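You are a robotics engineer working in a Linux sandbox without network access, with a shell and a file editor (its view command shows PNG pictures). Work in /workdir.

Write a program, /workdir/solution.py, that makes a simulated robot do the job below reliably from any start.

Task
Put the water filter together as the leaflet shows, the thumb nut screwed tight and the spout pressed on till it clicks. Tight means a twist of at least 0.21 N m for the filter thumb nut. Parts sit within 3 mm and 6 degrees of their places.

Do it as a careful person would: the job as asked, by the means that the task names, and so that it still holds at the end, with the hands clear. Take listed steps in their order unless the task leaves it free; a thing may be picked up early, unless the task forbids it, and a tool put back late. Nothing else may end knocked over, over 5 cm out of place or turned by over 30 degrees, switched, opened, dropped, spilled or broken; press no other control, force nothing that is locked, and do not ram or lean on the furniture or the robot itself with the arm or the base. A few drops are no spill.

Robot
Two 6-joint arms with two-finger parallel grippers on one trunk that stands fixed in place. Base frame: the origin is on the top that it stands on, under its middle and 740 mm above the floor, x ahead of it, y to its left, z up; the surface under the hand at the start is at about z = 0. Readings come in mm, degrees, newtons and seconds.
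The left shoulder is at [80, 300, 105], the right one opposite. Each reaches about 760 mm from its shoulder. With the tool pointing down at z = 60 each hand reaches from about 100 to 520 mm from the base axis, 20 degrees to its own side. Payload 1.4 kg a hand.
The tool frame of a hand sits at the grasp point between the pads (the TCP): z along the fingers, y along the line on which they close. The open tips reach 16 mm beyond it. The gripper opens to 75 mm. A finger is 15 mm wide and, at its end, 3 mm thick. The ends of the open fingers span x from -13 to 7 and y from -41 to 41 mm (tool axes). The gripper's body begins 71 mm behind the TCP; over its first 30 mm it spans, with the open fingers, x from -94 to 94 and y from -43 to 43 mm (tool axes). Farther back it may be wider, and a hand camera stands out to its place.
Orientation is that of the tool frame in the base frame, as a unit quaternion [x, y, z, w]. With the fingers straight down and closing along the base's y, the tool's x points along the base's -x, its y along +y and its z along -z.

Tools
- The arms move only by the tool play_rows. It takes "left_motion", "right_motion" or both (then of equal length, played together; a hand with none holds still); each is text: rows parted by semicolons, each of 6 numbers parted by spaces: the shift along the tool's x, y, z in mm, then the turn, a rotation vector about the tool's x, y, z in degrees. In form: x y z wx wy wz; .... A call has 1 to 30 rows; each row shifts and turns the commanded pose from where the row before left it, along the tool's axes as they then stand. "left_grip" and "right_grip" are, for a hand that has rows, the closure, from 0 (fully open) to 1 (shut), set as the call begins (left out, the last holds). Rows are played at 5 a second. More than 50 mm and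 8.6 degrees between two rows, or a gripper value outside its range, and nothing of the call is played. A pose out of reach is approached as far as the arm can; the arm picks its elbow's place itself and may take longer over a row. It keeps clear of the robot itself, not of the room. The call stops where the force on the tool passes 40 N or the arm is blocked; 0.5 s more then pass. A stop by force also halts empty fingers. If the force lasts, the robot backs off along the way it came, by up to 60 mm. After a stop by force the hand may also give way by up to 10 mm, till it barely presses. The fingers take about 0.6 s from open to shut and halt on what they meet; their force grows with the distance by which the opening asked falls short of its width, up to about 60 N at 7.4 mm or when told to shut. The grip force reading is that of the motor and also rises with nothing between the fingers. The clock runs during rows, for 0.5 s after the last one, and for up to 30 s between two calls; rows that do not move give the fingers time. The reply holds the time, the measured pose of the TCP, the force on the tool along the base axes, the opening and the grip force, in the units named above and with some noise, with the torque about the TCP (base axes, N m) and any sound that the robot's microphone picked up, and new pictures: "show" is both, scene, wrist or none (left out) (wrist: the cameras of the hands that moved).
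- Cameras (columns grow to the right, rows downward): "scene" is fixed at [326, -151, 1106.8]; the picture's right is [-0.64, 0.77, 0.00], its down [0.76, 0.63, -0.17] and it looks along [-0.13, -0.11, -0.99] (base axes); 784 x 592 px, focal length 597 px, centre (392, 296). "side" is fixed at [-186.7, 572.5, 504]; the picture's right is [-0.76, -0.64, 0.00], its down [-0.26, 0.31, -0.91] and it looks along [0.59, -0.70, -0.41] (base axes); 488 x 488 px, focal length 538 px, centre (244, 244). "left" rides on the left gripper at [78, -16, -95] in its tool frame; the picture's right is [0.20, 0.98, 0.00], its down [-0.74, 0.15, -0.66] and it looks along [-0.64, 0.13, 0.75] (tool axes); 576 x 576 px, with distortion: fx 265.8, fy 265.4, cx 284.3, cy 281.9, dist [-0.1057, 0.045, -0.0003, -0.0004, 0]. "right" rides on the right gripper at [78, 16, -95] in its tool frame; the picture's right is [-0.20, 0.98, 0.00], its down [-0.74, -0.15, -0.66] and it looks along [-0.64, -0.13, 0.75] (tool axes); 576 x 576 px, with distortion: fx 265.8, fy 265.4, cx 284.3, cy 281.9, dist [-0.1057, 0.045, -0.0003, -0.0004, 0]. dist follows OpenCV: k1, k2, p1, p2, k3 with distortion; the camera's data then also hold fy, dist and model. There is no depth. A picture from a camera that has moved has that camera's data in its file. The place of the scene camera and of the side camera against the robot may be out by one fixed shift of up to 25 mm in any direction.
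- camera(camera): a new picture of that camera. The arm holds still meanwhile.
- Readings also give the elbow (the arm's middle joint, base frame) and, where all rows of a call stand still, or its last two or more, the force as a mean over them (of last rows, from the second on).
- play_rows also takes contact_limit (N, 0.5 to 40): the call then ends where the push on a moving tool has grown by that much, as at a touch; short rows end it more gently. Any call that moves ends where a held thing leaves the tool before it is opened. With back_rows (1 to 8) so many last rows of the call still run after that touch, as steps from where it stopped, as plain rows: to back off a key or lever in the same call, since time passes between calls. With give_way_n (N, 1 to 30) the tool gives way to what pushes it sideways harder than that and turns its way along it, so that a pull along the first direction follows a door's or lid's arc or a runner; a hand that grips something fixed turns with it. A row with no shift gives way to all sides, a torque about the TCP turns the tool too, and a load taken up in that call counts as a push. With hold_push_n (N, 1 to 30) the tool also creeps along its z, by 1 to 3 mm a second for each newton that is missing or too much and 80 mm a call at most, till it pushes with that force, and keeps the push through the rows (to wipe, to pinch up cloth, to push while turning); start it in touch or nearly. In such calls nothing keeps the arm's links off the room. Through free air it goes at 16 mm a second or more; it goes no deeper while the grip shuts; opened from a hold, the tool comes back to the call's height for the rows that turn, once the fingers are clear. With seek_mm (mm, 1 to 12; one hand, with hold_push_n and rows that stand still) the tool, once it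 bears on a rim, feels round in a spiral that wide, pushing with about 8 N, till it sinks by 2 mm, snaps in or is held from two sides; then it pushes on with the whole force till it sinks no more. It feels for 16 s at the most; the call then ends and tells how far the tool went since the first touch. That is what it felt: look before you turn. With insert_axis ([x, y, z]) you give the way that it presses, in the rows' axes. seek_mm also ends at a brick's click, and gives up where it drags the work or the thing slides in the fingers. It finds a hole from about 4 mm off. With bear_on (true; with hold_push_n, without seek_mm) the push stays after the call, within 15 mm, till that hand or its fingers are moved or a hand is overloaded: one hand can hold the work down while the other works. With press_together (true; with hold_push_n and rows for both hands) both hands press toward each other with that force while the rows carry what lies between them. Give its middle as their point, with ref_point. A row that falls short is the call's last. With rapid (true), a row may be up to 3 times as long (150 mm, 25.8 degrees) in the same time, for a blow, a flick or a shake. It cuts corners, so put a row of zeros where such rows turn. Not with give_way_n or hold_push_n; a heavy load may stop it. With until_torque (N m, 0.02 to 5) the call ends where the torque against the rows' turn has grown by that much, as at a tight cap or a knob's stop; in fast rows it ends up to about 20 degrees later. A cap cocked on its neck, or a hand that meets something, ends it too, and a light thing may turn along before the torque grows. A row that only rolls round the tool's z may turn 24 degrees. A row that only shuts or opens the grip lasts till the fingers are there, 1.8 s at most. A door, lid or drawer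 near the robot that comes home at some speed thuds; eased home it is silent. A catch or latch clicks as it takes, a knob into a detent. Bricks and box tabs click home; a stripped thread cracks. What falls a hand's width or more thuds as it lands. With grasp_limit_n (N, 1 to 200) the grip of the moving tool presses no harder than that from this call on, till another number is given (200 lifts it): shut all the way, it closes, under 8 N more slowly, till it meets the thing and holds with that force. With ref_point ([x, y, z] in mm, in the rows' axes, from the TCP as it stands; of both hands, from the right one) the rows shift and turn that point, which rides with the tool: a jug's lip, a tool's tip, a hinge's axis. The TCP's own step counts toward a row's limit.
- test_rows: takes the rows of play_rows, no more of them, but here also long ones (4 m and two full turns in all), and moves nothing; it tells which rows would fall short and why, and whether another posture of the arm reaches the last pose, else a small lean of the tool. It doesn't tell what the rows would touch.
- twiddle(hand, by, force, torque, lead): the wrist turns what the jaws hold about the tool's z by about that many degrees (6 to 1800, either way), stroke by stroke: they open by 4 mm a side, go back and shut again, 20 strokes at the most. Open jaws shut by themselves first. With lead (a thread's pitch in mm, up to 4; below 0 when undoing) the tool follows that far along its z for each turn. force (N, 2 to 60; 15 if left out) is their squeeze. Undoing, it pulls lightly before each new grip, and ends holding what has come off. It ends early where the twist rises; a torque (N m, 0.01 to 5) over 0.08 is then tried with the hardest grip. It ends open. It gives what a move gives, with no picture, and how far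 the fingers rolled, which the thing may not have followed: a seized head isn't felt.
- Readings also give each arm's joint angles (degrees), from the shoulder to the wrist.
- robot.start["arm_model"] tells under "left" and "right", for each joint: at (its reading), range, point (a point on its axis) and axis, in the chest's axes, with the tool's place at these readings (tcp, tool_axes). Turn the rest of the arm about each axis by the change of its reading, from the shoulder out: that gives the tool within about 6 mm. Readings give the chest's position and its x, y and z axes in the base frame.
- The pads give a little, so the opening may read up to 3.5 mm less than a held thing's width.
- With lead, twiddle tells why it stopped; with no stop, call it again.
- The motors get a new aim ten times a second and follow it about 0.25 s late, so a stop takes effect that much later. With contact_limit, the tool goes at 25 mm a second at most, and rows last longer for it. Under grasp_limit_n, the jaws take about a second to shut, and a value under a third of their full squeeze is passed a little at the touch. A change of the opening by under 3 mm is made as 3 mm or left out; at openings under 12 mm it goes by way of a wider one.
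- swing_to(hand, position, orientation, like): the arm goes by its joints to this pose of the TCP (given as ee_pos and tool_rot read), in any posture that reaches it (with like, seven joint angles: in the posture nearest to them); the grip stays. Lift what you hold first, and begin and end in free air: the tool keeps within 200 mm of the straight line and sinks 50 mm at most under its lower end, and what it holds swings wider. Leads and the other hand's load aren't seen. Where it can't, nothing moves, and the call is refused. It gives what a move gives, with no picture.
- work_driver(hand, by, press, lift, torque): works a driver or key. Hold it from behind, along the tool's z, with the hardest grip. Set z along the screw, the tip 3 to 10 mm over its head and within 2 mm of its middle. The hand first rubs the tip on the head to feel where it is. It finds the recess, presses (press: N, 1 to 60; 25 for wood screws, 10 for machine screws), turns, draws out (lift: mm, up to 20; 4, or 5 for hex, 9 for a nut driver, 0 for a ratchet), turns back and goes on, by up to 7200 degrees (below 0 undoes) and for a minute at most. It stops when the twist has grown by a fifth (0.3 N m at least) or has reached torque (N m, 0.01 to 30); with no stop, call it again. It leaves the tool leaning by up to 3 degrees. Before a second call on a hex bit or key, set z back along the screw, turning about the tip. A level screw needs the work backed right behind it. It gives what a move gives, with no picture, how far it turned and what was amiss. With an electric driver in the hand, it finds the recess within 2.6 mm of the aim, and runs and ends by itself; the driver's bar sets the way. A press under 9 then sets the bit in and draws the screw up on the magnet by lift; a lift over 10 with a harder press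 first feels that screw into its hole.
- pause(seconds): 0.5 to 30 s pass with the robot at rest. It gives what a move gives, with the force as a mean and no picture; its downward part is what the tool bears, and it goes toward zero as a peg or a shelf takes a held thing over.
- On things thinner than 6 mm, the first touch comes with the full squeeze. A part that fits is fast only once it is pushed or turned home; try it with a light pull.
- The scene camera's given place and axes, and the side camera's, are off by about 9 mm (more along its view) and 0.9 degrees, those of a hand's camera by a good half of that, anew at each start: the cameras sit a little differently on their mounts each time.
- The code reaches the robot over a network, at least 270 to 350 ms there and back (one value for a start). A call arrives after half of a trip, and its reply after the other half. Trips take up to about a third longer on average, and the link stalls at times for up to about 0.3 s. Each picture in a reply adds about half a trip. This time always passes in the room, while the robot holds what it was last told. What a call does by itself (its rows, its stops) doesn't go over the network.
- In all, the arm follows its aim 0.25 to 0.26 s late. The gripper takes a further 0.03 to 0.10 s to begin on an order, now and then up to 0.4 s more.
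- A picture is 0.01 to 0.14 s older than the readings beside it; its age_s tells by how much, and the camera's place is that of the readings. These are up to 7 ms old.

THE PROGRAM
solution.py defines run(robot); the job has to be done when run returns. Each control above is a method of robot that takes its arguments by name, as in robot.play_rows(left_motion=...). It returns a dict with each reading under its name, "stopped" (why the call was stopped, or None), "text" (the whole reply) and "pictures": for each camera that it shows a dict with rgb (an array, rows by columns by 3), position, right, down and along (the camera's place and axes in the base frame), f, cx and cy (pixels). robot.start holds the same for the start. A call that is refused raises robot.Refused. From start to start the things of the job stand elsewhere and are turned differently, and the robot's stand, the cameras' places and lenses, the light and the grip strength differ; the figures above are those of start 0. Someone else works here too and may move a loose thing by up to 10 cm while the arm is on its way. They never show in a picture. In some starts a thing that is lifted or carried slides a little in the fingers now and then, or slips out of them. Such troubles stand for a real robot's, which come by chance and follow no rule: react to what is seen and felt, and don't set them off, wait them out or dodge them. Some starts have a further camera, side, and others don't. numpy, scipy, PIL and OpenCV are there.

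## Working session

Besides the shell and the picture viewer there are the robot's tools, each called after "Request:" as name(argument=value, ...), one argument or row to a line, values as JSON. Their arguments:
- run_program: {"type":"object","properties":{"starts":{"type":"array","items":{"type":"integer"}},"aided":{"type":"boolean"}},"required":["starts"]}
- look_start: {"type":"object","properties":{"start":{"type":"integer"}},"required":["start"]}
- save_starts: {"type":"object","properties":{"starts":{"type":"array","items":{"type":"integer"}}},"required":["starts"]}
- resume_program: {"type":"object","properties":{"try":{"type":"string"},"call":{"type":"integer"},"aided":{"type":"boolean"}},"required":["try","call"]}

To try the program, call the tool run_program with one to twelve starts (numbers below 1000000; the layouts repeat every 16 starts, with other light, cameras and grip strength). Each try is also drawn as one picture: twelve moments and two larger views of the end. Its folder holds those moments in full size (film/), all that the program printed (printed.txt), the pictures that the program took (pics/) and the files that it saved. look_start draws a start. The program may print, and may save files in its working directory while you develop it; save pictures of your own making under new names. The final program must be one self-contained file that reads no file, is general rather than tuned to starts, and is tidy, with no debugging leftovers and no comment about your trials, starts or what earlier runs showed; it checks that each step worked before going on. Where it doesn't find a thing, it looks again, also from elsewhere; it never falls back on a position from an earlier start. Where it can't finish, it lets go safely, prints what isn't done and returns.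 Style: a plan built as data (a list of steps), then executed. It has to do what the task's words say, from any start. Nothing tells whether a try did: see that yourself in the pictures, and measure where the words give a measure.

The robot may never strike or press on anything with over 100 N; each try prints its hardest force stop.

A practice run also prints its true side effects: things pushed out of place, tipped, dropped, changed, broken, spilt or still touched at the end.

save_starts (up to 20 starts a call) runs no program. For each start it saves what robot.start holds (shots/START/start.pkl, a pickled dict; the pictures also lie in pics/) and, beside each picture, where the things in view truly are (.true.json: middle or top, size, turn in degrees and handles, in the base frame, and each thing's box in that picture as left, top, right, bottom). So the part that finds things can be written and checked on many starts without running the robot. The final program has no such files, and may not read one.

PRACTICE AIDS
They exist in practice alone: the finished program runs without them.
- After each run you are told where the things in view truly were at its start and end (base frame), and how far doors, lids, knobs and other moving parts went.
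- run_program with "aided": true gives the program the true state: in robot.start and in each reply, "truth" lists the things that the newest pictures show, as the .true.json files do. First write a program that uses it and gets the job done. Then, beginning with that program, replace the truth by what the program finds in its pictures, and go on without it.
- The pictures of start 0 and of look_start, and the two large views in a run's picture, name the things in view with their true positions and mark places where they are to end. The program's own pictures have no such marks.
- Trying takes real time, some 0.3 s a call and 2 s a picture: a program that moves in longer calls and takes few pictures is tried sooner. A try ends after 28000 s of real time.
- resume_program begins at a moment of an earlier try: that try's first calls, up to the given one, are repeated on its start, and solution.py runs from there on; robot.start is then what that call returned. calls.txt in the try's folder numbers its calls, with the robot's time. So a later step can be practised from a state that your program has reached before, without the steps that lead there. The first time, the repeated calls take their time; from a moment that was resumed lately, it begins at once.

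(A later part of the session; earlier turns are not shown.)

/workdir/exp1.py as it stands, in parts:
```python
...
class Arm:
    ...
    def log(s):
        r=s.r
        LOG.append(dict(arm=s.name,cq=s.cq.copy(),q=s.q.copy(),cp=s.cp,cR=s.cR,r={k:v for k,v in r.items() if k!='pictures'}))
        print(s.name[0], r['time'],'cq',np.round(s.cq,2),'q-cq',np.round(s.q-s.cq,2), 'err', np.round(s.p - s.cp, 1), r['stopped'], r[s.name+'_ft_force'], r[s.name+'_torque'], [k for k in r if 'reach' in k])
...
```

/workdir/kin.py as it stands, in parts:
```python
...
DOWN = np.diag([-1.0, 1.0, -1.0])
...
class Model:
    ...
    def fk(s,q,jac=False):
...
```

```bash
cd /workdir; ls runs; cat runs/004_start0/printed.txt | sed -E 's/ +/ /g; s/cq \[[^]]*\] q-cq/q-cq/; s/None//; s/\[\]//' | cut -c1-150
```

```text
002_start1
003_start3
004_start0
l 0.9 q-cq [ 0.04 0.02 -0.04 0.01 0. 0.04] err [ 0.1 -0.3 0. ]  [-0.2, 0.3, 0.3] [-0.02, 0.02, 0.02] 
l 1.9 q-cq [ 0.04 0.02 -0.04 0.01 0. 0.04] err [ 0.1 -0.3 0. ]  [0.3, -0.6, -0.4] [0.0, -0.01, -0.02] 
l 3.6 q-cq [ 0.62 1.55 -1.63 3.33 1.14 1.27] err [-6.3 -1.9 -3.1]  [4.6, -1.2, 2.9] [0.03, 0.12, 0.05] 
l 5.4 q-cq [ 0.64 1.63 -1.22 1.67 1.11 0.95] err [-1.1 -1.4 -4.2]  [4.9, -0.6, 2.0] [0.03, 0.12, 0.12] 
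l 7.2 q-cq [ 0.64 1.63 -1.22 1.67 1.11 0.95] err [-1.1 -1.4 -4.2]  [5.3, -0.6, 1.2] [0.03, 0.1, 0.11] 
l 9.0 q-cq [ 0.64 1.63 -1.22 1.67 1.11 0.95] err [-1.1 -1.4 -4.2]  [4.3, -0.8, 1.9] [0.01, 0.1, 0.06] 
l 10.5 q-cq [ 0.58 -0.36 1.03 -2.59 1.12 0.94] err [ 7. -0.3 -0.6]  [-1.7, -1.9, -2.9] [0.06, -0.07, 0.07] 
l 12.3 q-cq [ 0.62 -0.47 1.17 -1.34 1.24 0.94] err [ 1.3 -0.7 -2.2]  [-1.9, -1.8, -2.4] [0.05, -0.09, 0.06] 
l 14.1 q-cq [ 0.62 -0.47 1.17 -1.34 1.24 0.94] err [ 1.3 -0.7 -2.2]  [-2.6, -0.9, -3.3] [0.06, -0.09, 0.07] 
l 15.9 q-cq [ 0.62 -0.47 1.17 -1.34 1.24 0.94] err [ 1.3 -0.7 -2.2]  [-2.7, -1.6, -3.4] [0.05, -0.09, 0.12] 
l 16.9 q-cq [ 0.62 -0.47 1.17 -1.34 1.24 0.94] err [ 1.3 -0.7 -2.2]  [-3.3, -1.1, -2.9] [0.03, -0.11, 0.0] 
joint 0
l 17.9 q-cq [ 0.19 -0.5 1.25 -1.27 1.18 1.01] err [ 0.5 1.6 -2.5]  [-5.2, -0.4, -3.6] [0.04, -0.12, 0.07] 
l 18.9 q-cq [-0.22 -0.43 1. -1.07 1.22 0.96] err [ 0.4 4.1 -1.8]  [-3.0, 0.2, -2.9] [0.03, -0.07, 0.05] 
l 20.0 q-cq [-0.48 -0.5 0.85 -0.97 1.03 0.87] err [ 0.3 5.2 -0.7]  [-4.6, 0.4, -4.6] [0.01, -0.09, 0.07] 
l 21.0 q-cq [-0.48 -0.41 0.79 -0.89 1.06 0.87] err [ 0.3 5.3 -1. ]  [-4.2, 0.4, -4.2] [0.03, -0.08, 0.09] 
l 22.0 q-cq [-0.29 -0.4 0.71 -0.82 1.13 0.93] err [ 0.4 4.3 -0.7]  [-3.8, 1.2, -4.3] [0.02, -0.09, 0.05] 
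l 23.0 q-cq [-0.19 -0.48 0.87 -1. 1. 0.73] err [ 0.6 3.5 -0.9]  [-2.3, 0.0, -1.9] [-0.02, -0.06, 0.06] 
l 24.0 q-cq [ 0.13 -0.37 0.7 -0.83 0.94 0.7 ] err [ 0.6 1.4 -0.8]  [-4.4, -1.4, -4.1] [0.03, -0.09, 0.06] 
l 25.0 q-cq [ 0.62 -0.41 0.7 -0.91 1.05 0.8 ] err [ 1. -1.2 -0.5]  [-4.2, -0.8, -4.0] [0.08, -0.06, 0.04] 
l 26.0 q-cq [ 0.69 -0.41 0.66 -0.87 1.17 0.83] err [ 1. -1.3 -0.3]  [-4.1, -1.5, -3.6] [0.04, -0.08, 0.06] 
l 27.1 q-cq [ 0.73 -0.39 0.64 -0.88 1.16 0.86] err [ 1.1 -1.6 -0.3]  [-3.9, -1.1, -3.8] [0.04, -0.11, 0.08] 
l 28.1 q-cq [ 0.58 -0.38 0.61 -0.85 1.11 0.83] err [ 1.1 -0.8 -0.2]  [-4.2, -1.4, -4.7] [0.0, -0.07, 0.11] 
l 29.2 q-cq [ 0.65 -0.37 0.59 -0.85 1.09 0.77] err [ 1.2 -1.2 -0.2]  [-3.5, -0.3, -4.0] [0.08, -0.07, 0.09] 
l 30.2 q-cq [ 0.6 -0.38 0.61 -0.87 1.18 0.8 ] err [ 1.2 -0.6 -0.2]  [-3.9, -1.4, -2.7] [0.04, -0.09, 0.08] 
l 31.2 q-cq [ 0.62 -0.3 0.43 -0.77 1.17 0.82] err [ 1.4 -0.8 0.2]  [-4.7, -1.6, -3.7] [0.06, -0.09, 0.09] 
l 32.2 q-cq [ 0.61 -0.34 0.48 -0.79 1.28 0.88] err [ 1.3 -0.4 0.2]  [-3.4, -1.9, -3.7] [0.05, -0.08, 0.07] 
l 33.2 q-cq [ 0.66 -0.28 0.44 -0.82 1.26 0.81] err [ 1.6 -0.7 0.1]  [-4.8, -1.8, -3.3] [-0.03, -0.06, 0.07] 
l 34.2 q-cq [ 0.76 -0.32 0.46 -0.82 1.36 0.75] err [ 1.5 -0.9 0.2]  [-4.0, -0.9, -2.5] [0.04, -0.06, 0.08] 
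l 35.3 q-cq [ 0.66 -0.32 0.53 -0.89 1.33 0.77] err [ 1.6 -0.4 -0.1]  [-3.6, -0.9, -2.8] [0.08, -0.07, 0.04] 
l 36.4 q-cq [ 0.07 -0.38 0.57 -0.84 1.08 0.72] err [0.8 2.3 0. ]  [-2.1, -1.0, -1.8] [0.09, -0.05, 0.05] 
l 37.5 q-cq [-0.26 -0.31 0.49 -0.82 1.04 0.76] err [0.8 4.1 0. ]  [-3.1, -0.6, -3.2] [0.04, -0.06, 0.07] 
l 38.5 q-cq [-0.43 -0.3 0.48 -0.82 0.99 0.62] err [0.8 5.1 0. ]  [-3.3, 0.1, -3.0] [0.01, -0.07, 0.06] 
l 39.5 q-cq [-0.52 -0.23 0.36 -0.76 0.99 0.66] err [1. 5.6 0.2]  [-3.6, -0.2, -2.2] [0.04, -0.07, 0.07] 
l 40.5 q-cq [-0.45 -0.25 0.39 -0.77 0.91 0.64] err [1. 5. 0.1]  [-4.4, 0.4, -2.4] [0.02, -0.11, 0.02] 
l 41.6 q-cq [-0.51 -0.24 0.37 -0.74 0.9 0.59] err [1. 5.3 0.2]  [-3.6, 0.0, -3.1] [0.05, -0.05, 0.06] 
joint 1
l 42.6 q-cq [-0.51 -0.6 0.49 -0.86 0.92 0.59] err [0.6 5.3 1.7]  [-3.7, -0.5, -3.1] [0.03, -0.03, 0.07] 
l 43.6 q-cq [-0.32 -0.74 0.26 -0.65 1.02 0.63] err [0.3 4.5 3.4]  [-3.6, 0.4, -3.0] [0.02, -0.02, 0.07] 
l 44.7 q-cq [-0.42 -1.08 0.38 -0.77 0.89 0.55] err [-0.1 4.7 4.8]  [-2.7, 0.0, -2.4] [0.02, -0.04, 0.04] 
l 45.7 q-cq [-0.37 -0.82 0.29 -0.73 0.98 0.57] err [0.4 4.7 3.8]  [-3.6, 0.2, -2.2] [0.06, -0.05, 0.01] 
l 46.7 q-cq [-0.4 -0.7 0.19 -0.62 0.91 0.55] err [0.5 4.7 3.5]  [-3.0, 0.0, -3.1] [0.06, -0.07, 0.09] 
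l 47.7 q-cq [-0.41 -1.07 0.34 -0.79 0.93 0.53] err [0.2 4.8 5. ]  [-2.5, -0.4, -1.6] [0.01, -0.01, 0.04] 
l 48.8 q-cq [-0.39 -0.28 0.33 -0.71 0.85 0.56] err [1.1 4.5 0.5]  [-3.5, -0.4, -3.0] [0.06, -0.06, 0.05] 
l 49.8 q-cq [-0.37 0.3 0.35 -0.71 0.85 0.57] err [ 1.8 4.5 -2.9]  [-1.6, 0.2, -2.1] [0.03, -0.02, 0.02] 
l 50.9 q-cq [-0.31 0.9 0.33 -0.7 0.99 0.61] err [ 2.7 4.6 -6.2]  [-1.1, 0.2, -3.3] [0.02, -0.07, 0.02] 
l 51.9 q-cq [-0.3 1.35 0.53 -0.88 0.98 0.62] err [ 3.5 4.6 -9.6]  [-0.4, 0.6, -2.4] [-0.01, -0.05, 0.05] 
l 52.9 q-cq [-0.3 1.76 0.35 -0.73 0.96 0.63] err [ 4.2 4.6 -11.1]  [1.4, 0.4, -1.3] [0.02, -0.05, 0.07] 
l 54.0 q-cq [-0.32 2.12 0.44 -0.82 0.93 0.62] err [ 4.8 4.7 -13.5]  [0.8, 0.9, -3.1] [0.02, -0.07, 0.05] 
l 55.0 q-cq [-0.3 1.64 0.64 -0.99 0.94 0.54] err [ 4.4 4.6 -11.6]  [0.3, 0.6, -1.5] [-0.01, -0.11, 0.02] 
l 56.0 q-cq [-0.35 2.17 0.39 -0.82 0.94 0.61] err [ 5.3 4.9 -13.4]  [0.1, 0.0, -2.8] [0.06, -0.05, 0.08] 
l 57.0 q-cq [-0.29 1.79 0.46 -0.83 0.99 0.67] err [ 4.7 4.6 -11.6]  [0.6, 1.0, -2.2] [0.04, -0.07, 0.05] 
l 58.1 q-cq [-0.29 2.15 0.52 -0.9 0.97 0.68] err [ 5.5 4.6 -13.8]  [-0.2, 0.2, -3.3] [0.08, -0.03, 0.09] 
l 59.1 q-cq [-0.37 2.01 0.43 -0.75 0.85 0.52] err [ 5.1 4.8 -12.6]  [0.4, -0.3, -3.2] [0.03, -0.11, 0.02] 
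l 60.1 q-cq [-0.31 1.77 0.61 -0.95 1.06 0.66] err [ 5.1 4.9 -12. ]  [0.5, 0.9, -1.6] [0.02, -0.06, 0.04] 
l 61.2 q-cq [-0.29 1.09 0.66 -1.03 1.06 0.68] err [ 3.9 4.7 -8.4]  [0.4, 1.3, -1.3] [-0.01, -0.05, 0.04] 
l 62.2 q-cq [-0.31 0.62 0.51 -0.9 1.06 0.67] err [ 2.9 4.7 -5.1]  [1.0, 0.6, -0.9] [0.01, -0.03, 0.03] 
l 63.2 q-cq [-0.31 0.02 0.51 -0.9 1.06 0.67] err [ 1.8 4.6 -1.8]  [-1.2, 0.4, -0.9] [0.03, -0.06, 0.05] 
l 64.2 q-cq [-0.31 -0.56 0.5 -0.91 0.92 0.58] err [0.9 4.2 1.4]  [-1.5, 0.0, -0.6] [0.05, -0.01, 0.04] 
l 65.3 q-cq [-0.27 -0.92 0.45 -0.84 0.93 0.49] err [0.1 4. 3.7]  [-2.7, 0.3, -2.5] [0.03, -0.07, 0.05] 
l 66.3 q-cq [-0.27 -0.82 0.47 -0.87 1.02 0.58] err [0.3 4.2 3. ]  [-3.4, 0.3, -2.4] [0.05, -0.06, 0.06] 
joint 2
l 67.3 q-cq [-0.27 -0.83 -0.1 -0.89 1.02 0.58] err [2.1 4.4 6.1]  [-1.4, -0.3, -1.0] [0.03, -0.03, 0.04] 
l 68.3 q-cq [-0.27 -0.85 -0.64 -0.92 1.02 0.58] err [3.9 4.5 9.2]  [0.7, 0.1, 2.2] [0.0, -0.03, 0.07] 
l 69.4 q-cq [-0.29 -0.74 -1. -0.8 0.93 0.57] err [ 4.7 4.5 10.2]  [0.4, 0.5, 1.2] [0.03, -0.02, 0.03] 
l 70.5 q-cq [-0.26 -0.75 -1.33 -0.83 0.97 0.59] err [ 5.9 4.5 12. ]  [-0.5, 0.3, 1.6] [0.03, -0.07, 0.06] 
l 71.5 q-cq [-0.28 -0.62 -1.29 -0.76 0.92 0.57] err [ 5.8 4.5 10.9]  [-0.4, 0.7, 1.3] [0.02, -0.01, 0.01] 
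l 72.5 q-cq [-0.28 -0.54 -1.36 -0.79 0.99 0.66] err [ 6.4 4.7 10.7]  [0.8, -0.2, 1.4] [0.05, -0.05, 0.04] 
l 73.5 q-cq [-0.31 -0.64 -0.66 -0.91 0.97 0.64] err [4.5 4.6 7.8]  [-1.1, 0.6, 0.6] [0.06, -0.06, 0.02] 
l 74.5 q-cq [-0.29 -0.63 -0.09 -0.89 0.98 0.66] err [2.6 4.3 4.7]  [-0.3, 0.1, -0.2] [0.04, -0.07, 0.05] 
l 75.5 q-cq [-0.29 -0.61 0.49 -0.89 0.98 0.66] err [0.8 4.1 1.6]  [-2.0, 0.3, -1.5] [0.07, -0.02, 0.05] 
l 76.6 q-cq [-0.3 -0.57 1. -0.84 0.95 0.54] err [-0.9 4. -1.3]  [-4.7, 0.7, -2.6] [0.03, -0.05, 0.08] 
l 77.6 q-cq [-0.3 -0.65 0.94 -0.92 0.88 0.56] err [-0.5 3.9 -0.4]  [-3.0, -0.5, -3.9] [0.06, -0.06, 0.04] 
l 78.6 q-cq [-0.27 -0.69 0.93 -0.98 0.95 0.59] err [-0.3 3.9 -0.1]  [-4.1, -0.6, -3.9] [0.05, -0.05, 0.04] 
l 79.6 q-cq [-0.23 -0.59 1.18 -0.84 0.95 0.63] err [-1.4 3.5 -2.1]  [-3.5, 0.6, -3.9] [0.04, -0.04, 0.04] 
l 80.6 q-cq [-0.27 -0.55 1.12 -0.81 1. 0.59] err [-1.3 4. -2. ]  [-4.3, 0.0, -3.3] [-0.01, -0.04, 0.04] 
l 81.7 q-cq [-0.27 -0.64 1.35 -0.96 0.95 0.61] err [-1.4 3.8 -2.6]  [-3.8, -0.6, -3.7] [0.04, -0.06, 0.05] 
l 82.7 q-cq [-0.22 -0.52 0.91 -0.75 1.02 0.65] err [-0.8 3.7 -1.1]  [-4.5, 0.2, -5.2] [0.05, -0.1, 0.03] 
l 83.8 q-cq [-0.27 -0.49 0.69 -0.78 0.93 0.63] err [-0. 3.9 0. ]  [-4.1, -0.1, -4.2] [0.02, -0.07, 0.07] 
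l 84.8 q-cq [-0.3 -0.56 1.27 -0.91 0.9 0.62] err [-1.2 3.8 -2.6]  [-4.1, -0.4, -4.5] [0.07, -0.06, 0.05] 
l 85.9 q-cq [-0.3 -0.56 0.67 -0.91 0.9 0.62] err [0.4 4. 0.7]  [-2.9, 0.0, -2.0] [0.07, -0.07, 0.04] 
l 86.9 q-cq [-0.3 -0.59 0.13 -0.94 0.87 0.51] err [1.9 4.2 3.9]  [-2.9, 0.2, -1.2] [0.02, -0.08, 0.02] 
l 87.9 q-cq [-0.32 -0.59 -0.45 -0.97 0.89 0.6 ] err [3.6 4.4 7. ]  [-1.8, 0.6, -0.2] [0.05, -0.08, 0.04] 
l 88.9 q-cq [-0.29 -0.51 -1.14 -0.84 0.91 0.62] err [ 5.2 4.5 10.1]  [-0.3, 0.2, 0.3] [0.05, -0.07, 0.08] 
l 90.0 q-cq [-0.3 -0.56 -1.21 -0.85 0.95 0.6 ] err [ 5.4 4.6 10.7]  [0.4, 0.9, 1.5] [0.01, -0.05, 0.06] 
l 91.0 q-cq [-0.29 -0.53 -1.17 -0.82 0.9 0.61] err [ 5.3 4.4 10.2]  [-0.1, -0.7, 1.2] [0.05, -0.04, 0.03] 
joint 3
l 92.1 q-cq [-0.24 -0.58 -0.92 -1.55 0.96 0.63] err [7.6 4.5 9.8]  [1.1, 0.8, 1.6] [0.01, -0.09, 0.07] 
l 93.2 q-cq [-0.28 -0.56 -0.95 -1.59 0.91 0.6 ] err [7.9 4.6 9.7]  [0.0, 0.8, 2.0] [0.07, -0.1, 0.03] 
l 94.4 q-cq [-0.26 -0.54 -0.7 -1.44 0.93 0.59] err [6.7 4.4 7.9]  [-0.2, 0.2, -0.3] [0.05, -0.08, 0.05] 
l 95.5 q-cq [-0.28 -0.61 -0.55 -1.45 0.9 0.56] err [6.2 4.4 7.3]  [-0.8, 1.1, 0.4] [0.0, -0.1, 0.03] 
l 96.5 q-cq [-0.23 -0.6 -0.6 -1.61 0.99 0.58] err [7.1 4.4 7.5]  [0.5, 0.2, 0.9] [0.08, -0.09, 0.02] 
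l 97.6 q-cq [-0.3 -0.53 -0.65 -1.44 0.86 0.64] err [6.7 4.3 7. ]  [-0.5, 0.3, 1.3] [0.03, -0.09, 0.09] 
l 98.6 q-cq [-0.29 -0.61 -0.54 -0.33 0.87 0.64] err [1.6 3.8 6.2]  [-1.6, 0.7, 0.6] [0.04, 0.0, 0.06] 
l 99.6 q-cq [-0.28 -0.58 -0.6 0.69 0.87 0.64] err [-2.5 3.4 5.5]  [-0.9, 0.3, 0.1] [0.05, 0.04, 0.06] 
l 100.6 q-cq [-0.28 -0.54 -0.64 1.7 0.87 0.64] err [-6.4 3. 4.7]  [-0.5, -0.1, 0.0] [0.02, 0.13, 0.0] 
l 101.8 q-cq [-0.26 -0.53 -0.64 1.37 0.97 0.55] err [-5.1 3.4 4.9]  [0.0, 0.6, 0.9] [0.07, 0.11, 0.06] 
l 102.8 q-cq [-0.31 -0.57 -0.61 1.8 0.93 0.64] err [-7. 3.3 4.5]  [-0.7, 0.5, 1.4] [0.05, 0.11, 0.04] 
l 103.8 q-cq [-0.23 -0.49 -0.72 1.89 0.97 0.61] err [-6.9 3. 4.5]  [0.2, 0.1, 1.3] [0.03, 0.1, 0.02] 
l 104.8 q-cq [-0.25 -0.48 -0.75 1.97 0.99 0.59] err [-7.1 3.2 4.5]  [-0.1, 0.4, 2.0] [0.03, 0.1, 0.07] 
l 105.8 q-cq [-0.27 -0.61 -0.57 1.73 1. 0.58] err [-6.9 3.4 4.4]  [0.2, -0.1, 2.0] [-0.01, 0.12, 0.05] 
l 106.9 q-cq [-0.28 -0.52 -0.7 1.84 0.91 0.61] err [-6.8 3.2 4.5]  [0.3, 0.6, 1.5] [0.03, 0.08, 0.04] 
l 107.9 q-cq [-0.23 -0.51 -0.73 1.9 0.97 0.66] err [-6.9 3. 4.4]  [0.2, 0.0, 1.5] [0.02, 0.11, 0.07] 
l 108.9 q-cq [-0.25 -0.46 -0.81 2.21 0.98 0.53] err [-7.8 3.3 4.2]  [-0.7, -0.2, 0.7] [0.03, 0.09, 0.04] 
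l 110.0 q-cq [-0.31 -0.55 -0.64 1.72 0.83 0.53] err [-6.5 3.4 4.4]  [0.2, -0.5, 2.9] [0.04, 0.1, 0.09] 
l 111.0 q-cq [-0.33 -0.59 -0.61 0.48 0.81 0.53] err [-1.7 3.9 6.3]  [-1.4, -0.7, 1.1] [0.04, 0.02, 0.06] 
l 112.0 q-cq [-0.32 -0.49 -0.75 -0.35 0.82 0.52] err [2.2 4.2 7.5]  [0.8, 0.1, 1.3] [0.02, -0.03, 0.04] 
l 113.0 q-cq [-0.27 -0.57 -0.63 -1.39 0.99 0.65] err [5.9 4.6 8.8]  [0.2, 0.5, 1.0] [0.04, -0.07, 0.04] 
l 114.1 q-cq [-0.24 -0.56 -0.64 -1.55 0.96 0.67] err [6.7 4.4 8.8]  [0.5, -0.8, 2.4] [0.04, -0.08, 0.03] 
l 115.1 q-cq [-0.21 -0.51 -0.71 -1.58 1.03 0.56] err [7.2 4.5 8.8]  [0.0, 0.2, 0.9] [0.02, -0.08, 0.04] 
l 116.1 q-cq [-0.32 -0.61 -0.57 -1.44 0.88 0.59] err [6.1 4.6 8.2]  [0.1, 0.3, 1.4] [0.05, -0.09, 0.04] 
joint 4
l 117.1 q-cq [-0.29 -0.48 -0.77 -1.03 0.03 0.57] err [5.4 1.9 8. ]  [0.3, -1.4, 0.3] [0.02, -0.07, 0.04] 
l 118.2 q-cq [-0.26 -0.51 -0.74 -1.06 -0.73 0.55] err [ 5.6 -0.5 8. ]  [-0.4, -0.4, 0.7] [-0.01, -0.08, 0.01] 
l 119.2 q-cq [-0.34 -0.49 -0.76 -0.84 -1.5 0.53] err [ 5. -2.3 7.7]  [-0.7, -0.5, -0.5] [-0.09, -0.09, 0.0] 
l 120.3 q-cq [-0.31 -0.51 -0.68 -0.91 -1.2 0.48] err [ 5. -1.5 7.4]  [1.3, 1.1, 2.1] [-0.09, -0.03, -0.02] 
l 121.3 q-cq [-0.29 -0.59 -0.58 -0.89 -1.24 0.5 ] err [ 4.5 -1.8 7.3]  [-0.2, 0.7, 0.3] [-0.08, -0.1, 0.03] 
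l 122.3 q-cq [-0.24 -0.55 -0.67 -0.82 -1.16 0.53] err [ 4.6 -1.9 7.3]  [-0.3, 0.4, 1.5] [-0.08, -0.09, 0.02] 
l 123.4 q-cq [-0.26 -0.55 -0.67 -0.83 -0.17 0.51] err [4.2 1.1 7.6]  [-0.8, -0.3, 1.0] [-0.03, -0.04, 0.02] 
l 124.4 q-cq [-0.27 -0.52 -0.72 -0.79 0.61 0.55] err [4. 3.4 7.7]  [-0.7, 0.8, 0.4] [0.02, -0.08, 0.05] 
l 125.4 q-cq [-0.3 -0.63 -0.53 -0.94 1.22 0.5 ] err [3.6 5.3 7.6]  [-1.1, -0.3, 0.4] [0.05, -0.06, 0.06] 
l 126.4 q-cq [-0.2 -0.47 -0.75 -0.72 1.7 0.61] err [3.6 6. 7.6]  [0.9, 0.2, 0.2] [0.04, -0.06, 0.05] 
l 127.5 q-cq [-0.25 -0.56 -0.69 -0.82 1.49 0.62] err [3.7 5.7 7.8]  [-0.2, 0.0, 0.6] [0.03, -0.11, 0.08] 
l 128.5 q-cq [-0.31 -0.53 -0.7 -0.75 1.52 0.55] err [3.6 6.2 7.6]  [-0.1, -0.5, 0.2] [0.06, -0.09, 0.08] 
l 129.5 q-cq [-0.31 -0.49 -0.75 -0.75 1.21 0.5 ] err [3.9 5.4 7.5]  [0.1, 0.1, 1.3] [0.03, -0.08, 0.04] 
l 130.5 q-cq [-0.3 -0.42 -0.85 -0.66 1.52 0.56] err [3.9 6.2 7.5]  [-0.7, 0.0, 0.0] [0.05, -0.1, 0.04] 
l 131.6 q-cq [-0.25 -0.43 -0.81 -0.73 1.59 0.6 ] err [4.1 6.1 7.4]  [-0.2, 0.1, 1.4] [0.08, -0.06, 0.03] 
l 132.6 q-cq [-0.27 -0.48 -0.76 -0.74 1.52 0.6 ] err [4. 6. 7.4]  [-1.0, 0.3, 0.5] [0.05, -0.09, 0.05] 
l 133.6 q-cq [-0.21 -0.57 -0.56 -0.92 1.6 0.65] err [4. 5.8 6.9]  [-1.7, 0.4, 0.6] [0.05, -0.06, 0.03] 
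l 134.7 q-cq [-0.29 -0.5 -0.71 -0.85 1.47 0.49] err [4.3 6.1 7.2]  [-1.0, -0.5, 0.2] [0.08, -0.08, 0.01] 
l 135.7 q-cq [-0.27 -0.57 -0.6 -0.87 0.26 0.55] err [4.1 2.4 7.4]  [-0.4, 0.6, 0.1] [-0.04, -0.06, 0.09] 
l 136.7 q-cq [-0.3 -0.57 -0.61 -0.87 -0.65 0.5 ] err [ 4.3 -0. 7.7]  [-1.0, 0.3, 1.2] [-0.03, -0.09, 0.03] 
l 137.8 q-cq [-0.31 -0.51 -0.74 -0.71 -1.39 0.55] err [ 4.3 -2.2 8. ]  [-0.9, -0.6, -0.6] [-0.08, -0.09, 0.01] 
l 138.8 q-cq [-0.27 -0.48 -0.75 -0.69 -1.31 0.56] err [ 4.3 -2.2 7.7]  [-1.0, 0.5, -0.6] [-0.09, -0.08, 0.02] 
l 139.8 q-cq [-0.25 -0.45 -0.81 -0.64 -1.24 0.56] err [ 4.3 -2.1 7.7]  [-1.0, 0.0, -0.1] [-0.1, -0.1, 0.06] 
l 140.9 q-cq [-0.24 -0.49 -0.76 -0.63 -1.17 0.55] err [ 4.1 -2. 7.6]  [-1.6, 0.3, 0.3] [-0.09, -0.09, -0.01] 
joint 5
l 141.9 q-cq [-0.28 -0.42 -0.82 -0.64 -0.94 -0.42] err [ 4.4 -0.3 7.6]  [0.1, 0.0, 0.6] [-0.05, -0.1, -0.03] 
l 142.9 q-cq [-0.26 -0.57 -0.64 -0.81 -0.8 -0.84] err [4.2 0.3 7.6]  [-0.6, 0.5, 0.6] [-0.04, -0.03, -0.11] 
l 144.0 q-cq [-0.27 -0.57 -0.62 -0.83 -0.74 -1.05] err [4.2 0.7 7.6]  [-0.4, 0.6, 0.6] [-0.04, -0.06, -0.11] 
l 145.0 q-cq [-0.28 -0.59 -0.58 -0.86 -0.78 -1.22] err [4.1 0.8 7.4]  [-1.3, 0.0, -0.1] [0.03, -0.08, -0.09] 
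l 146.0 q-cq [-0.27 -0.51 -0.72 -0.68 -0.77 -0.79] err [4. 0.3 7.6]  [0.1, 0.9, -0.5] [-0.02, -0.05, -0.06] 
l 147.2 q-cq [-0.3 -0.64 -0.54 -0.88 -0.8 -0.87] err [4. 0.5 7.6]  [-0.2, -0.2, 0.4] [-0.02, -0.07, -0.07] 
l 148.3 q-cq [-0.15 -0.67 -0.49 -0.92 -0.52 0.21] err [ 4.1 -0.4 7.5]  [0.2, 0.8, 0.5] [0.0, -0.07, -0.04] 
l 149.3 q-cq [-0.2 -0.55 -0.65 -0.76 -0.59 0.94] err [ 4.1 -0.8 7.5]  [-0.9, 0.8, 1.3] [-0.08, -0.06, 0.03] 
l 150.3 q-cq [-0.26 -0.5 -0.71 -0.71 -0.69 1.08] err [ 4.2 -0.9 7.6]  [-2.0, 0.7, -0.2] [-0.03, -0.12, 0.03] 
l 151.4 q-cq [-0.21 -0.47 -0.78 -0.68 -0.6 0.92] err [ 4.3 -0.8 7.7]  [-1.4, 0.0, 0.3] [-0.03, -0.07, 0.02] 
l 152.5 q-cq [-0.24 -0.61 -0.54 -0.89 -0.7 1.09] err [ 4.2 -1. 7.4]  [-1.0, 0.3, 0.5] [-0.06, -0.07, 0.03] 
l 153.7 q-cq [-0.18 -0.54 -0.64 -0.74 -0.57 1.06] err [ 4. -1. 7.4]  [-0.4, -0.1, -1.1] [-0.03, -0.07, 0.01] 
l 154.8 q-cq [-0.17 -0.53 -0.67 -0.71 -0.55 1.12] err [ 4. -1.1 7.5]  [-0.3, -0.4, 0.1] [-0.05, -0.09, 0.04] 
l 155.9 q-cq [-0.18 -0.55 -0.61 -0.76 -0.58 1.05] err [ 4. -1. 7.3]  [-0.6, 0.7, 0.4] [-0.05, -0.08, 0.02] 
l 157.0 q-cq [-0.19 -0.56 -0.62 -0.73 -0.57 1.1 ] err [ 3.8 -1. 7.3]  [-1.4, -0.7, -0.8] [-0.04, -0.09, 0.02] 
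l 158.0 q-cq [-0.24 -0.66 -0.5 -0.85 -0.63 1. ] err [ 3.8 -0.8 7.4]  [0.1, 0.7, 0.7] [-0.05, -0.07, 0.05] 
l 159.2 q-cq [-0.22 -0.51 -0.67 -0.72 -0.62 0.96] err [ 4. -0.8 7.3]  [-1.0, 0.4, 1.5] [-0.04, -0.08, 0.02] 
l 160.2 q-cq [-0.28 -0.6 -0.59 -0.74 -0.64 0.96] err [ 3.6 -0.6 7.4]  [0.2, -0.4, 0.8] [-0.03, -0.08, 0.04] 
l 161.2 q-cq [-0.19 -0.6 -0.59 -0.76 -0.49 0.01] err [3.8 0.1 7.4]  [0.9, -0.7, 1.4] [-0.07, -0.08, 0.02] 
l 162.3 q-cq [-0.22 -0.56 -0.63 -0.71 -0.58 -0.87] err [3.9 0.7 7.4]  [-1.0, 1.1, 0.6] [-0.05, -0.08, -0.1] 
l 163.3 q-cq [-0.33 -0.53 -0.7 -0.67 -0.7 -1.25] err [3.9 1.3 7.5]  [-1.2, 0.2, -0.5] [0.02, -0.09, -0.03] 
l 164.3 q-cq [-0.18 -0.57 -0.63 -0.71 -0.56 -0.84] err [3.8 0.5 7.4]  [-0.2, 0.6, 0.7] [0.0, -0.06, -0.09] 
l 165.3 q-cq [-0.25 -0.7 -0.44 -0.88 -0.66 -1.17] err [3.7 0.9 7.3]  [-0.3, 0.5, 2.0] [-0.02, -0.06, -0.06] 
l 166.3 q-cq [-0.21 -0.7 -0.46 -0.87 -0.6 -0.97] err [3.7 0.6 7.4]  [-1.3, 0.0, -0.9] [0.01, -0.09, -0.08] 
left hand would fall short: row 1 (row 1: joint 4 at its end (1 is at the shoulder); short by 211.0 mm and 0.0 degrees; no clear posture reaches the l
```

```bash
cd /workdir; python3 -c "
from kin import *
np.set_printoptions(suppress=True,precision=3,linewidth=200)
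L=pickle.load(open('runs/004_start0/log.pkl','rb'))
st=pickle.load(open('shots/0/start.pkl','rb'))
m=Model(st,'left')
T=[];D=[]
for l in L[7:]:
    p,R,Jm,_=m.fk(l['q'],True); Jm[:3]/=1000
    w=np.r_[l['r']['left_ft_force'],l['r']['left_torque']]
    T.append(Jm.T@w);D.append(l['q']-l['cq'])
T=np.array(T);D=np.array(D)
for j in range(6):
    A=np.c_[np.radians(D[:,j]),np.ones(len(D))]
    c=np.linalg.lstsq(A,T[:,j],rcond=None)[0]
    print(j,c,'zero at',np.degrees(-c[1]/c[0]),'res',np.std(T[:,j]-A@c))
print(m.pt,m.ax,m.tcp,m.at)
for s in range(0,16,3):
    st=pickle.load(open(f'shots/{s}/start.pkl','rb'))
    for h in ('left','right'):
        m=Model(st,h); p,R=m.fk([0,0,90,90,90,0]); c=st['pictures'][h]
        Rt=Rot.from_quat(st[h+'_tool_rot']).as_matrix()
        print(s,h,p,Rot.from_matrix(R@DOWN.T).as_rotvec(degrees=True),Rt.T@(c['position']-st[h+'_ee_pos']),Rt.T@c['along'],c['f'],c['fy'],c['cx'],c['cy'],c['dist'])
"
```

```text
0 [22.899 -0.014] zero at 0.03409467984639563 res 0.16598567991579302
1 [19.165  0.203] zero at -0.6073398402726206 res 0.47187699404852823
2 [60.537  0.565] zero at -0.5346717003924569 res 0.4138290318307387
3 [-4.852  0.267] zero at 3.1543116159881084 res 0.5020949583383143
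4 [2.026 0.031] zero at -0.8706317127195031 res 0.0979620544023041
5 [ 3.981 -0.012] zero at 0.17926008457319934 res 0.03726480603779181
[[ 59.9 300.   64.2]
 [ 79.9 299.7 105.1]
 [190.3 298.5 344.9]
 [442.4 295.6 353.6]
 [482.1 295.1 279.8]
 [442.7 294.9 244.3]] [[ 0.     0.    -1.   ]
 [ 0.012  1.     0.   ]
 [ 0.012  1.     0.   ]
 [ 0.012  1.     0.   ]
 [ 1.    -0.012  0.003]
 [-0.003  0.02   1.   ]] [399.1 291.9 113.2] [ 0.66 24.72 77.06 78.03 88.83  1.06]
0 left [280.882 300.017 188.778] [-0.002  0.006  0.   ] [ 78.013 -16.629 -95.365] [-0.641  0.133  0.756] 265.8 265.4 284.3 281.9 [-0.106  0.045 -0.    -0.     0.   ]
0 right [ 280.962 -300.018  188.833] [ 0.    -0.005 -0.004] [ 77.212  16.53  -95.304] [-0.64  -0.136  0.756] 265.8 265.4 284.3 281.9 [-0.106  0.045 -0.    -0.     0.   ]
3 left [280.98  299.834 188.821] [-0.001 -0.    -0.006] [ 78.108 -16.198 -95.307] [-0.642  0.133  0.755] 265.8 265.4 284.3 281.9 [-0.106  0.045 -0.    -0.     0.   ]
3 right [ 280.988 -300.154  188.81 ] [ 0.003 -0.004  0.001] [ 77.157  16.258 -95.005] [-0.643 -0.135  0.754] 265.8 265.4 284.3 281.9 [-0.106  0.045 -0.    -0.     0.   ]
6 left [280.99  299.903 188.744] [-0.003 -0.001 -0.002] [ 78.245 -16.287 -95.23 ] [-0.643  0.135  0.754] 265.8 265.4 284.3 281.9 [-0.106  0.045 -0.    -0.     0.   ]
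6 right [ 281.065 -300.146  188.744] [0.002 0.009 0.   ] [ 77.231  16.168 -94.872] [-0.642 -0.132  0.755] 265.8 265.4 284.3 281.9 [-0.106  0.045 -0.    -0.     0.   ]
9 left [281.149 299.925 188.897] [-0.    -0.003  0.01 ] [ 78.291 -16.201 -95.296] [-0.643  0.133  0.754] 265.8 265.4 284.3 281.9 [-0.106  0.045 -0.    -0.     0.   ]
9 right [ 281.078 -300.097  188.934] [ 0.002 -0.006  0.001] [ 77.531  15.859 -94.721] [-0.643 -0.133  0.754] 265.8 265.4 284.3 281.9 [-0.106  0.045 -0.    -0.     0.   ]
12 left [280.863 300.133 188.537] [0.004 0.001 0.009] [ 78.158 -16.239 -95.416] [-0.643  0.135  0.754] 265.8 265.4 284.3 281.9 [-0.106  0.045 -0.    -0.     0.   ]
12 right [ 280.88  -299.945  188.533] [-0.003 -0.009  0.005] [ 77.398  15.931 -94.74 ] [-0.644 -0.133  0.753] 265.8 265.4 284.3 281.9 [-0.106  0.045 -0.    -0.     0.   ]
15 left [281.011 300.013 188.769] [ 0.002 -0.004  0.001] [ 77.985 -16.28  -94.567] [-0.644  0.135  0.753] 265.8 265.4 284.3 281.9 [-0.106  0.045 -0.    -0.     0.   ]
15 right [ 281.014 -300.014  188.705] [-0.003  0.001 -0.003] [ 77.791  15.929 -95.067] [-0.643 -0.132  0.754] 265.8 265.4 284.3 281.9 [-0.106  0.045 -0.    -0.     0.   ]
```

```bash
mkdir -p /workdir/src; cd /workdir; cat > src/a_geom.py <<'EOF'
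import cv2
import numpy as np
from scipy import ndimage
from scipy.optimize import least_squares
from scipy.spatial.transform import Rotation

# ---------------------------------------------------------------- geometry

EX, EY, EZ = np.eye(3)
TOOL_DOWN = np.diag([-1.0, 1.0, -1.0])


def turn(axis, degrees):
    return Rotation.from_rotvec(np.asarray(axis, float) * np.radians(degrees)).as_matrix()


def rotvec(matrix):
    return Rotation.from_matrix(matrix).as_rotvec(degrees=True)


def unit(vector):
    return np.asarray(vector, float) / np.linalg.norm(vector)


def wrap(degrees):
    return (degrees + 180.0) % 360.0 - 180.0


def bearing(vector):
    return np.degrees(np.arctan2(vector[1], vector[0]))


def heading(degrees):
    return np.array([np.cos(np.radians(degrees)), np.sin(np.radians(degrees)), 0.0])


def at_height(point, z):
    return np.array([point[0], point[1], z], float)


def attitude(yaw, pitch):
    """Tool axes with level jaws and the fingers leaning from straight down toward `yaw`."""
    return turn(EZ, yaw) @ turn(EY, -pitch) @ TOOL_DOWN


class Kinematics:
    """Joints: waist, shoulder, elbow, wrist pitch, wrist swing, roll; alike for both arms."""

    UPPER, FORE, FORE_RISE, WRIST = 264.0, 252.25, 13.76, 73.8
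    TCP = np.array([44.0, 0.0, 166.5])
    LOW = np.array([-140.0, -88.0, 2.0, -88.0, -88.0, -118.0])
    HIGH = np.array([140.0, 118.0, 175.0, 88.0, 88.0, 118.0])

    def __init__(self, side):
        self.foot = np.array([60.0, 300.0 * side, 105.0])

    def chain(self, q):
        """Elbow, wrist and TCP positions, and the tool axes."""
        waist = turn(EZ, q[0])
        a, b = np.radians([q[1], q[1] + q[2] - self.FORE_RISE])
        elbow = np.array([20.0 + self.UPPER * np.sin(a), 0.0, self.UPPER * np.cos(a)])
        wrist = elbow + self.FORE * np.array([np.sin(b), 0.0, np.cos(b)])
        pitched = turn(EY, q[1] + q[2] + q[3] - 180.0)
        axes = waist @ pitched @ turn(EX, q[4]) @ turn(EZ, q[5]) @ TOOL_DOWN
        tcp = self.foot + waist @ (wrist - self.WRIST * pitched[:, 2]) + axes @ self.TCP
        return self.foot + waist @ elbow, self.foot + waist @ wrist, tcp, axes

    def forward(self, q):
        return self.chain(q)[2:]

    def inverse(self, position, axes):
        """Joint angles for a pose, or None beyond the length of the arm."""
        centre = position - axes @ self.TCP - self.foot
        waist = bearing(centre)
        pitch, swing, roll = Rotation.from_matrix(
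            turn(EZ, -waist) @ axes @ TOOL_DOWN).as_euler("YXZ", degrees=True)
        out = np.hypot(centre[0], centre[1]) - 20.0 + self.WRIST * np.sin(np.radians(pitch))
        up = centre[2] + self.WRIST * np.cos(np.radians(pitch))
        cosine = (out ** 2 + up ** 2 - self.UPPER ** 2 - self.FORE ** 2) / (2 * self.UPPER * self.FORE)
        if abs(cosine) > 0.995:
            return None
        bend = np.arccos(cosine)
        shoulder = np.degrees(np.arctan2(out, up) - np.arctan2(
            self.FORE * np.sin(bend), self.UPPER + self.FORE * cosine))
        elbow = np.degrees(bend) + self.FORE_RISE
        return np.array([waist, shoulder, elbow, pitch + 180.0 - shoulder - elbow, swing, roll])

    def margin(self, position, axes):
        """Degrees left to the nearest joint stop at this pose."""
        q = self.inverse(position, axes)
        if q is None:
            return -90.0
        return min(np.min(q - self.LOW), np.min(self.HIGH - q), q[2] - 28.0)

    def jacobian(self, q):
        """TCP shift (mm) and turn (degrees) for one degree of each joint."""
        position, axes = self.forward(q)
        columns = []
        for step in np.eye(6) * 0.01:
            moved, turned = self.forward(q + step)
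            columns.append(np.r_[moved - position, rotvec(turned @ axes.T)] / 0.01)
        return np.array(columns).T

EOF
cat > src/b_arm.py <<'EOF'

# ---------------------------------------------------------------- arms

class Arm:
    """One arm, driven through its joints' dead bands, which are learnt while it moves."""

    BAND = np.array([0.55, 1.3, 1.1, 1.6, 1.35, 1.0])

    def __init__(self, robot, name):
        self.robot, self.name = robot, name
        self.side = 1 if name == "left" else -1
        self.kin = Kinematics(self.side)
        self.read(robot.start)
        self.command = self.q.copy()
        self.play = np.stack([np.zeros(6), self.BAND], 1)
        self.doubt = np.array([np.diag([0.5, 0.15 * band]) ** 2 for band in self.BAND])
        self.gauge = np.zeros(6)

    def read(self, reply):
        self.reply = reply
        self.position = np.array(reply[self.name + "_ee_pos"], float)
        self.axes = Rotation.from_quat(reply[self.name + "_tool_rot"]).as_matrix()
        self.gap = reply[self.name + "_finger_gap"]
        self.force = np.array(reply[self.name + "_ft_force"], float)
        self.torque = np.array(reply[self.name + "_torque"], float)
        self.q = self.kin.inverse(self.position, self.axes)

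    def send(self, commands, grip=None, **options):
        """Play a list of commanded joint angles as rows."""
        poses = [self.kin.forward(q) for q in [self.command] + list(commands)]
        rows = [np.r_[a.T @ (p1 - p), rotvec(a.T @ a1)] for (p, a), (p1, a1) in zip(poses, poses[1:])]
        options[self.name + "_motion"] = "; ".join(" ".join("%.3f" % v for v in row) for row in rows)
        if grip is not None:
            options[self.name + "_grip"] = float(np.clip(grip, 0.0, 1.0))
        self.read(self.robot.play_rows(**options))
        self.command = np.array(commands[-1])
        return self.reply

    def learn(self, sense, travel):
        """Update offset and band width of the joints that ended a move sliding in `sense`."""
        for j in range(6):
            self.doubt[j] += np.diag([0.004, 0.001]) * min(travel, 25.0)
            if sense[j]:
                row = np.array([1.0, sense[j]])
                gain = self.doubt[j] @ row / (row @ self.doubt[j] @ row + 0.15 ** 2)
                self.play[j] += gain * (self.command[j] - self.q[j] - row @ self.play[j])
                self.doubt[j] -= np.outer(gain, row @ self.doubt[j])
        self.play[:, 1] = np.clip(self.play[:, 1], 0.4 * self.BAND, 2.5 * self.BAND)

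    def follow(self, path, rest=3, **options):
        """Take the joints through a list of angles, leading each by its dead band."""
        start = self.q.copy()
        commands, last, sense, run = [], start, np.zeros(6), np.zeros(6)
        for q in path:
            moving = np.abs(q - last) > 0.08
            now = np.where(moving, np.sign(q - last), sense)
            run = np.where(now == sense, run, 0.0) + np.abs(q - last) * moving
            sense, last = now, np.where(moving, q, last)
            commands.append(np.clip(q + self.play[:, 0] + sense * self.play[:, 1],
                                    self.kin.LOW + 0.3, self.kin.HIGH - 0.3))
        commands = self.spaced(commands) + [commands[-1]] * rest
        while len(commands) > 30:
            self.send(commands[:26], grip=options.get("grip"))
            commands = commands[26:]
        self.send(commands, **options)
        slid = (run > 0.3) & (np.abs(self.q - start) > 0.2)
        self.learn(sense * slid, np.abs(self.q - start).max())
        return self.reply

    def spaced(self, commands):
        """The same commands with further ones between them, so that no row is too long."""
        result, last = [], self.command
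        for q in commands:
            (p, a), (p1, a1) = self.kin.forward(last), self.kin.forward(q)
            count = int(max(np.linalg.norm(p1 - p) / 45.0, np.linalg.norm(rotvec(a.T @ a1)) / 8.0)) + 1
            result += [last + (q - last) * (k + 1) / count for k in range(count)]
            last = q
        return result

    def line(self, position, axes, speed=30.0, start=None):
        """Joint angles along a straight line, one set a row, slowing down toward the end."""
        p0, a0 = start or (self.position, self.axes)
        swing = rotvec(a0.T @ axes)
        count = int(max(np.linalg.norm(position - p0) / speed, np.linalg.norm(swing) / 6.0)) + 1
        shares = [(k + 1) / count for k in range(count - 1)] + [1 - 0.35 / count, 1 - 0.1 / count, 1.0]
        return [self.kin.inverse(p0 + (position - p0) * s, a0 @ turn(swing, s)) for s in shares]

    def move(self, position, axes=None, speed=30.0, **options):
        axes = self.axes if axes is None else axes
        return self.follow(self.line(np.asarray(position, float), axes, speed), **options)

EOF
cat > exp2.py <<'EOF'
import pickle
np.set_printoptions(suppress=True,linewidth=200,precision=2)
LOG=[]
def go(A,p,yaw,pitch,tag='',show='wrist'):
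    p=np.array(p,float);R=attitude(yaw,pitch)
    mg=A.kin.margin(p,R)
    if mg<2.5:
        print('skip',p,yaw,pitch,mg);return
    r=A.move(p,R,**({'show':show} if show else {}))
    print(A.name[0],tag,p,'err',A.position-p,'dq',A.q-A.kin.inverse(p,R),'b',A.play[:,1],r['stopped'],[k for k in r if 'reach' in k])
    if show: LOG.append(dict(tag=tag,arm=A.name,q=A.q.copy(),p=A.position,R=A.axes,pic=r['pictures'][A.name],truth=r.get('truth')))
def run(robot):
    L=Arm(robot,'left');R=Arm(robot,'right')
    T={}
    for t in robot.start['truth']: T[t['name']]=np.array(t['centre'])
    def around(A,c,tag,views):
        yaw0=bearing(c-A.kin.foot)
        for dy,pitch,fwd,z in views:
            yaw=yaw0+dy
            go(A,at_height(c+heading(yaw)*fwd,z),yaw,pitch,tag)
    go(L,[400,290,170],0,15,show=None)
    go(R,[380,-300,170],0,15,show=None)
    b=T['filter base']
    go(L,at_height(b,230)+[0,100,0],-30,25,show=None)
    around(L,b,'base',[(0,20,60,210),(0,20,0,210),(0,30,0,200),(0,45,-20,200),(30,30,0,200),(-30,30,0,200),(0,45,-70,200),(0,40,-90,120),(0,30,-90,70),(0,40,-90,200)])
    go(L,[330,330,200],0,20,show=None)
    around(L,T['filter spout'],'spout',[(0,20,30,170),(0,40,0,170),(40,30,0,170),(-40,30,0,170)])
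    around(L,T['filter sleeve'],'sleeve',[(0,20,30,170),(0,40,0,170)])
    around(L,T['filter lid'],'lid',[(0,15,0,160),(0,10,0,60),(0,30,0,50),(0,15,0,160)])
    around(L,T['filter thumb nut'],'nut',[(0,15,0,160),(0,10,30,60),(0,10,0,50),(0,30,0,50),(0,15,0,160)])
    around(L,T['seal ring'],'ring',[(0,15,0,160),(0,10,30,60),(0,10,0,50),(0,30,0,50),(0,15,0,160)])
    around(R,T['carbon cartridge'],'carbon',[(0,15,0,160),(0,10,30,65),(0,10,0,65),(0,30,0,65),(0,10,-90,50),(0,10,-120,50),(0,30,-120,50),(0,15,-60,160)])
    go(R,at_height(b,230)+[0,-100,0],30,25,show=None)
    around(R,b,'base',[(0,20,60,210),(0,20,0,210),(0,30,0,200),(0,45,-20,200),(30,30,0,200),(-30,30,0,200),(0,45,-70,200),(0,40,-90,120),(0,30,-90,70),(0,40,-90,200)])
    pickle.dump(LOG,open('log.pkl','wb'))
EOF
cat src/a_geom.py src/b_arm.py exp2.py > solution.py
python3 -c "
exec(open('src/a_geom.py').read())
import pickle
np.set_printoptions(suppress=True,precision=2)
for s in (0,6):
  st=pickle.load(open(f'shots/{s}/start.pkl','rb'))
  for h,sd in (('left',1),('right',-1)):
    k=Kinematics(sd);p=np.array(st[h+'_ee_pos']);R=Rotation.from_quat(st[h+'_tool_rot']).as_matrix()
    q=k.inverse(p,R);print(q,st[h+'_joint angles'],k.forward(q)[0]-p)
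"
```

```text
[-0.63 24.65 77.18 77.92 -1.26  0.97] [0.7, 24.7, 0.0, 77.1, 78.0, 88.8, 1.1] [-0.  0.  0.]
[-62.4   22.59  79.93  78.05  -0.09  61.25] [-62.4, 22.6, 0.0, 79.9, 78.1, 90.2, -61.1] [0. 0. 0.]
[-0.59 24.72 76.22 78.82 -1.03  1.05] [0.6, 24.7, 0.0, 76.3, 78.8, 89.0, 1.1] [ 0.  0. -0.]
[-58.97   2.23 103.12  76.1   -0.6   58.16] [-59.0, 2.3, 0.0, 103.1, 76.1, 90.6, -58.1] [ 0.  0. -0.]
```

```bash
cd /workdir; sed -i "s/\[(0,15,0,160),(0,10,0,60),(0,30,0,50),(0,15,0,160)\]/[(0,15,0,160),(0,10,0,90),(0,30,0,55),(0,15,0,160)]/" exp2.py; cat src/a_geom.py src/b_arm.py exp2.py > solution.py
```

```text
(no output)
```

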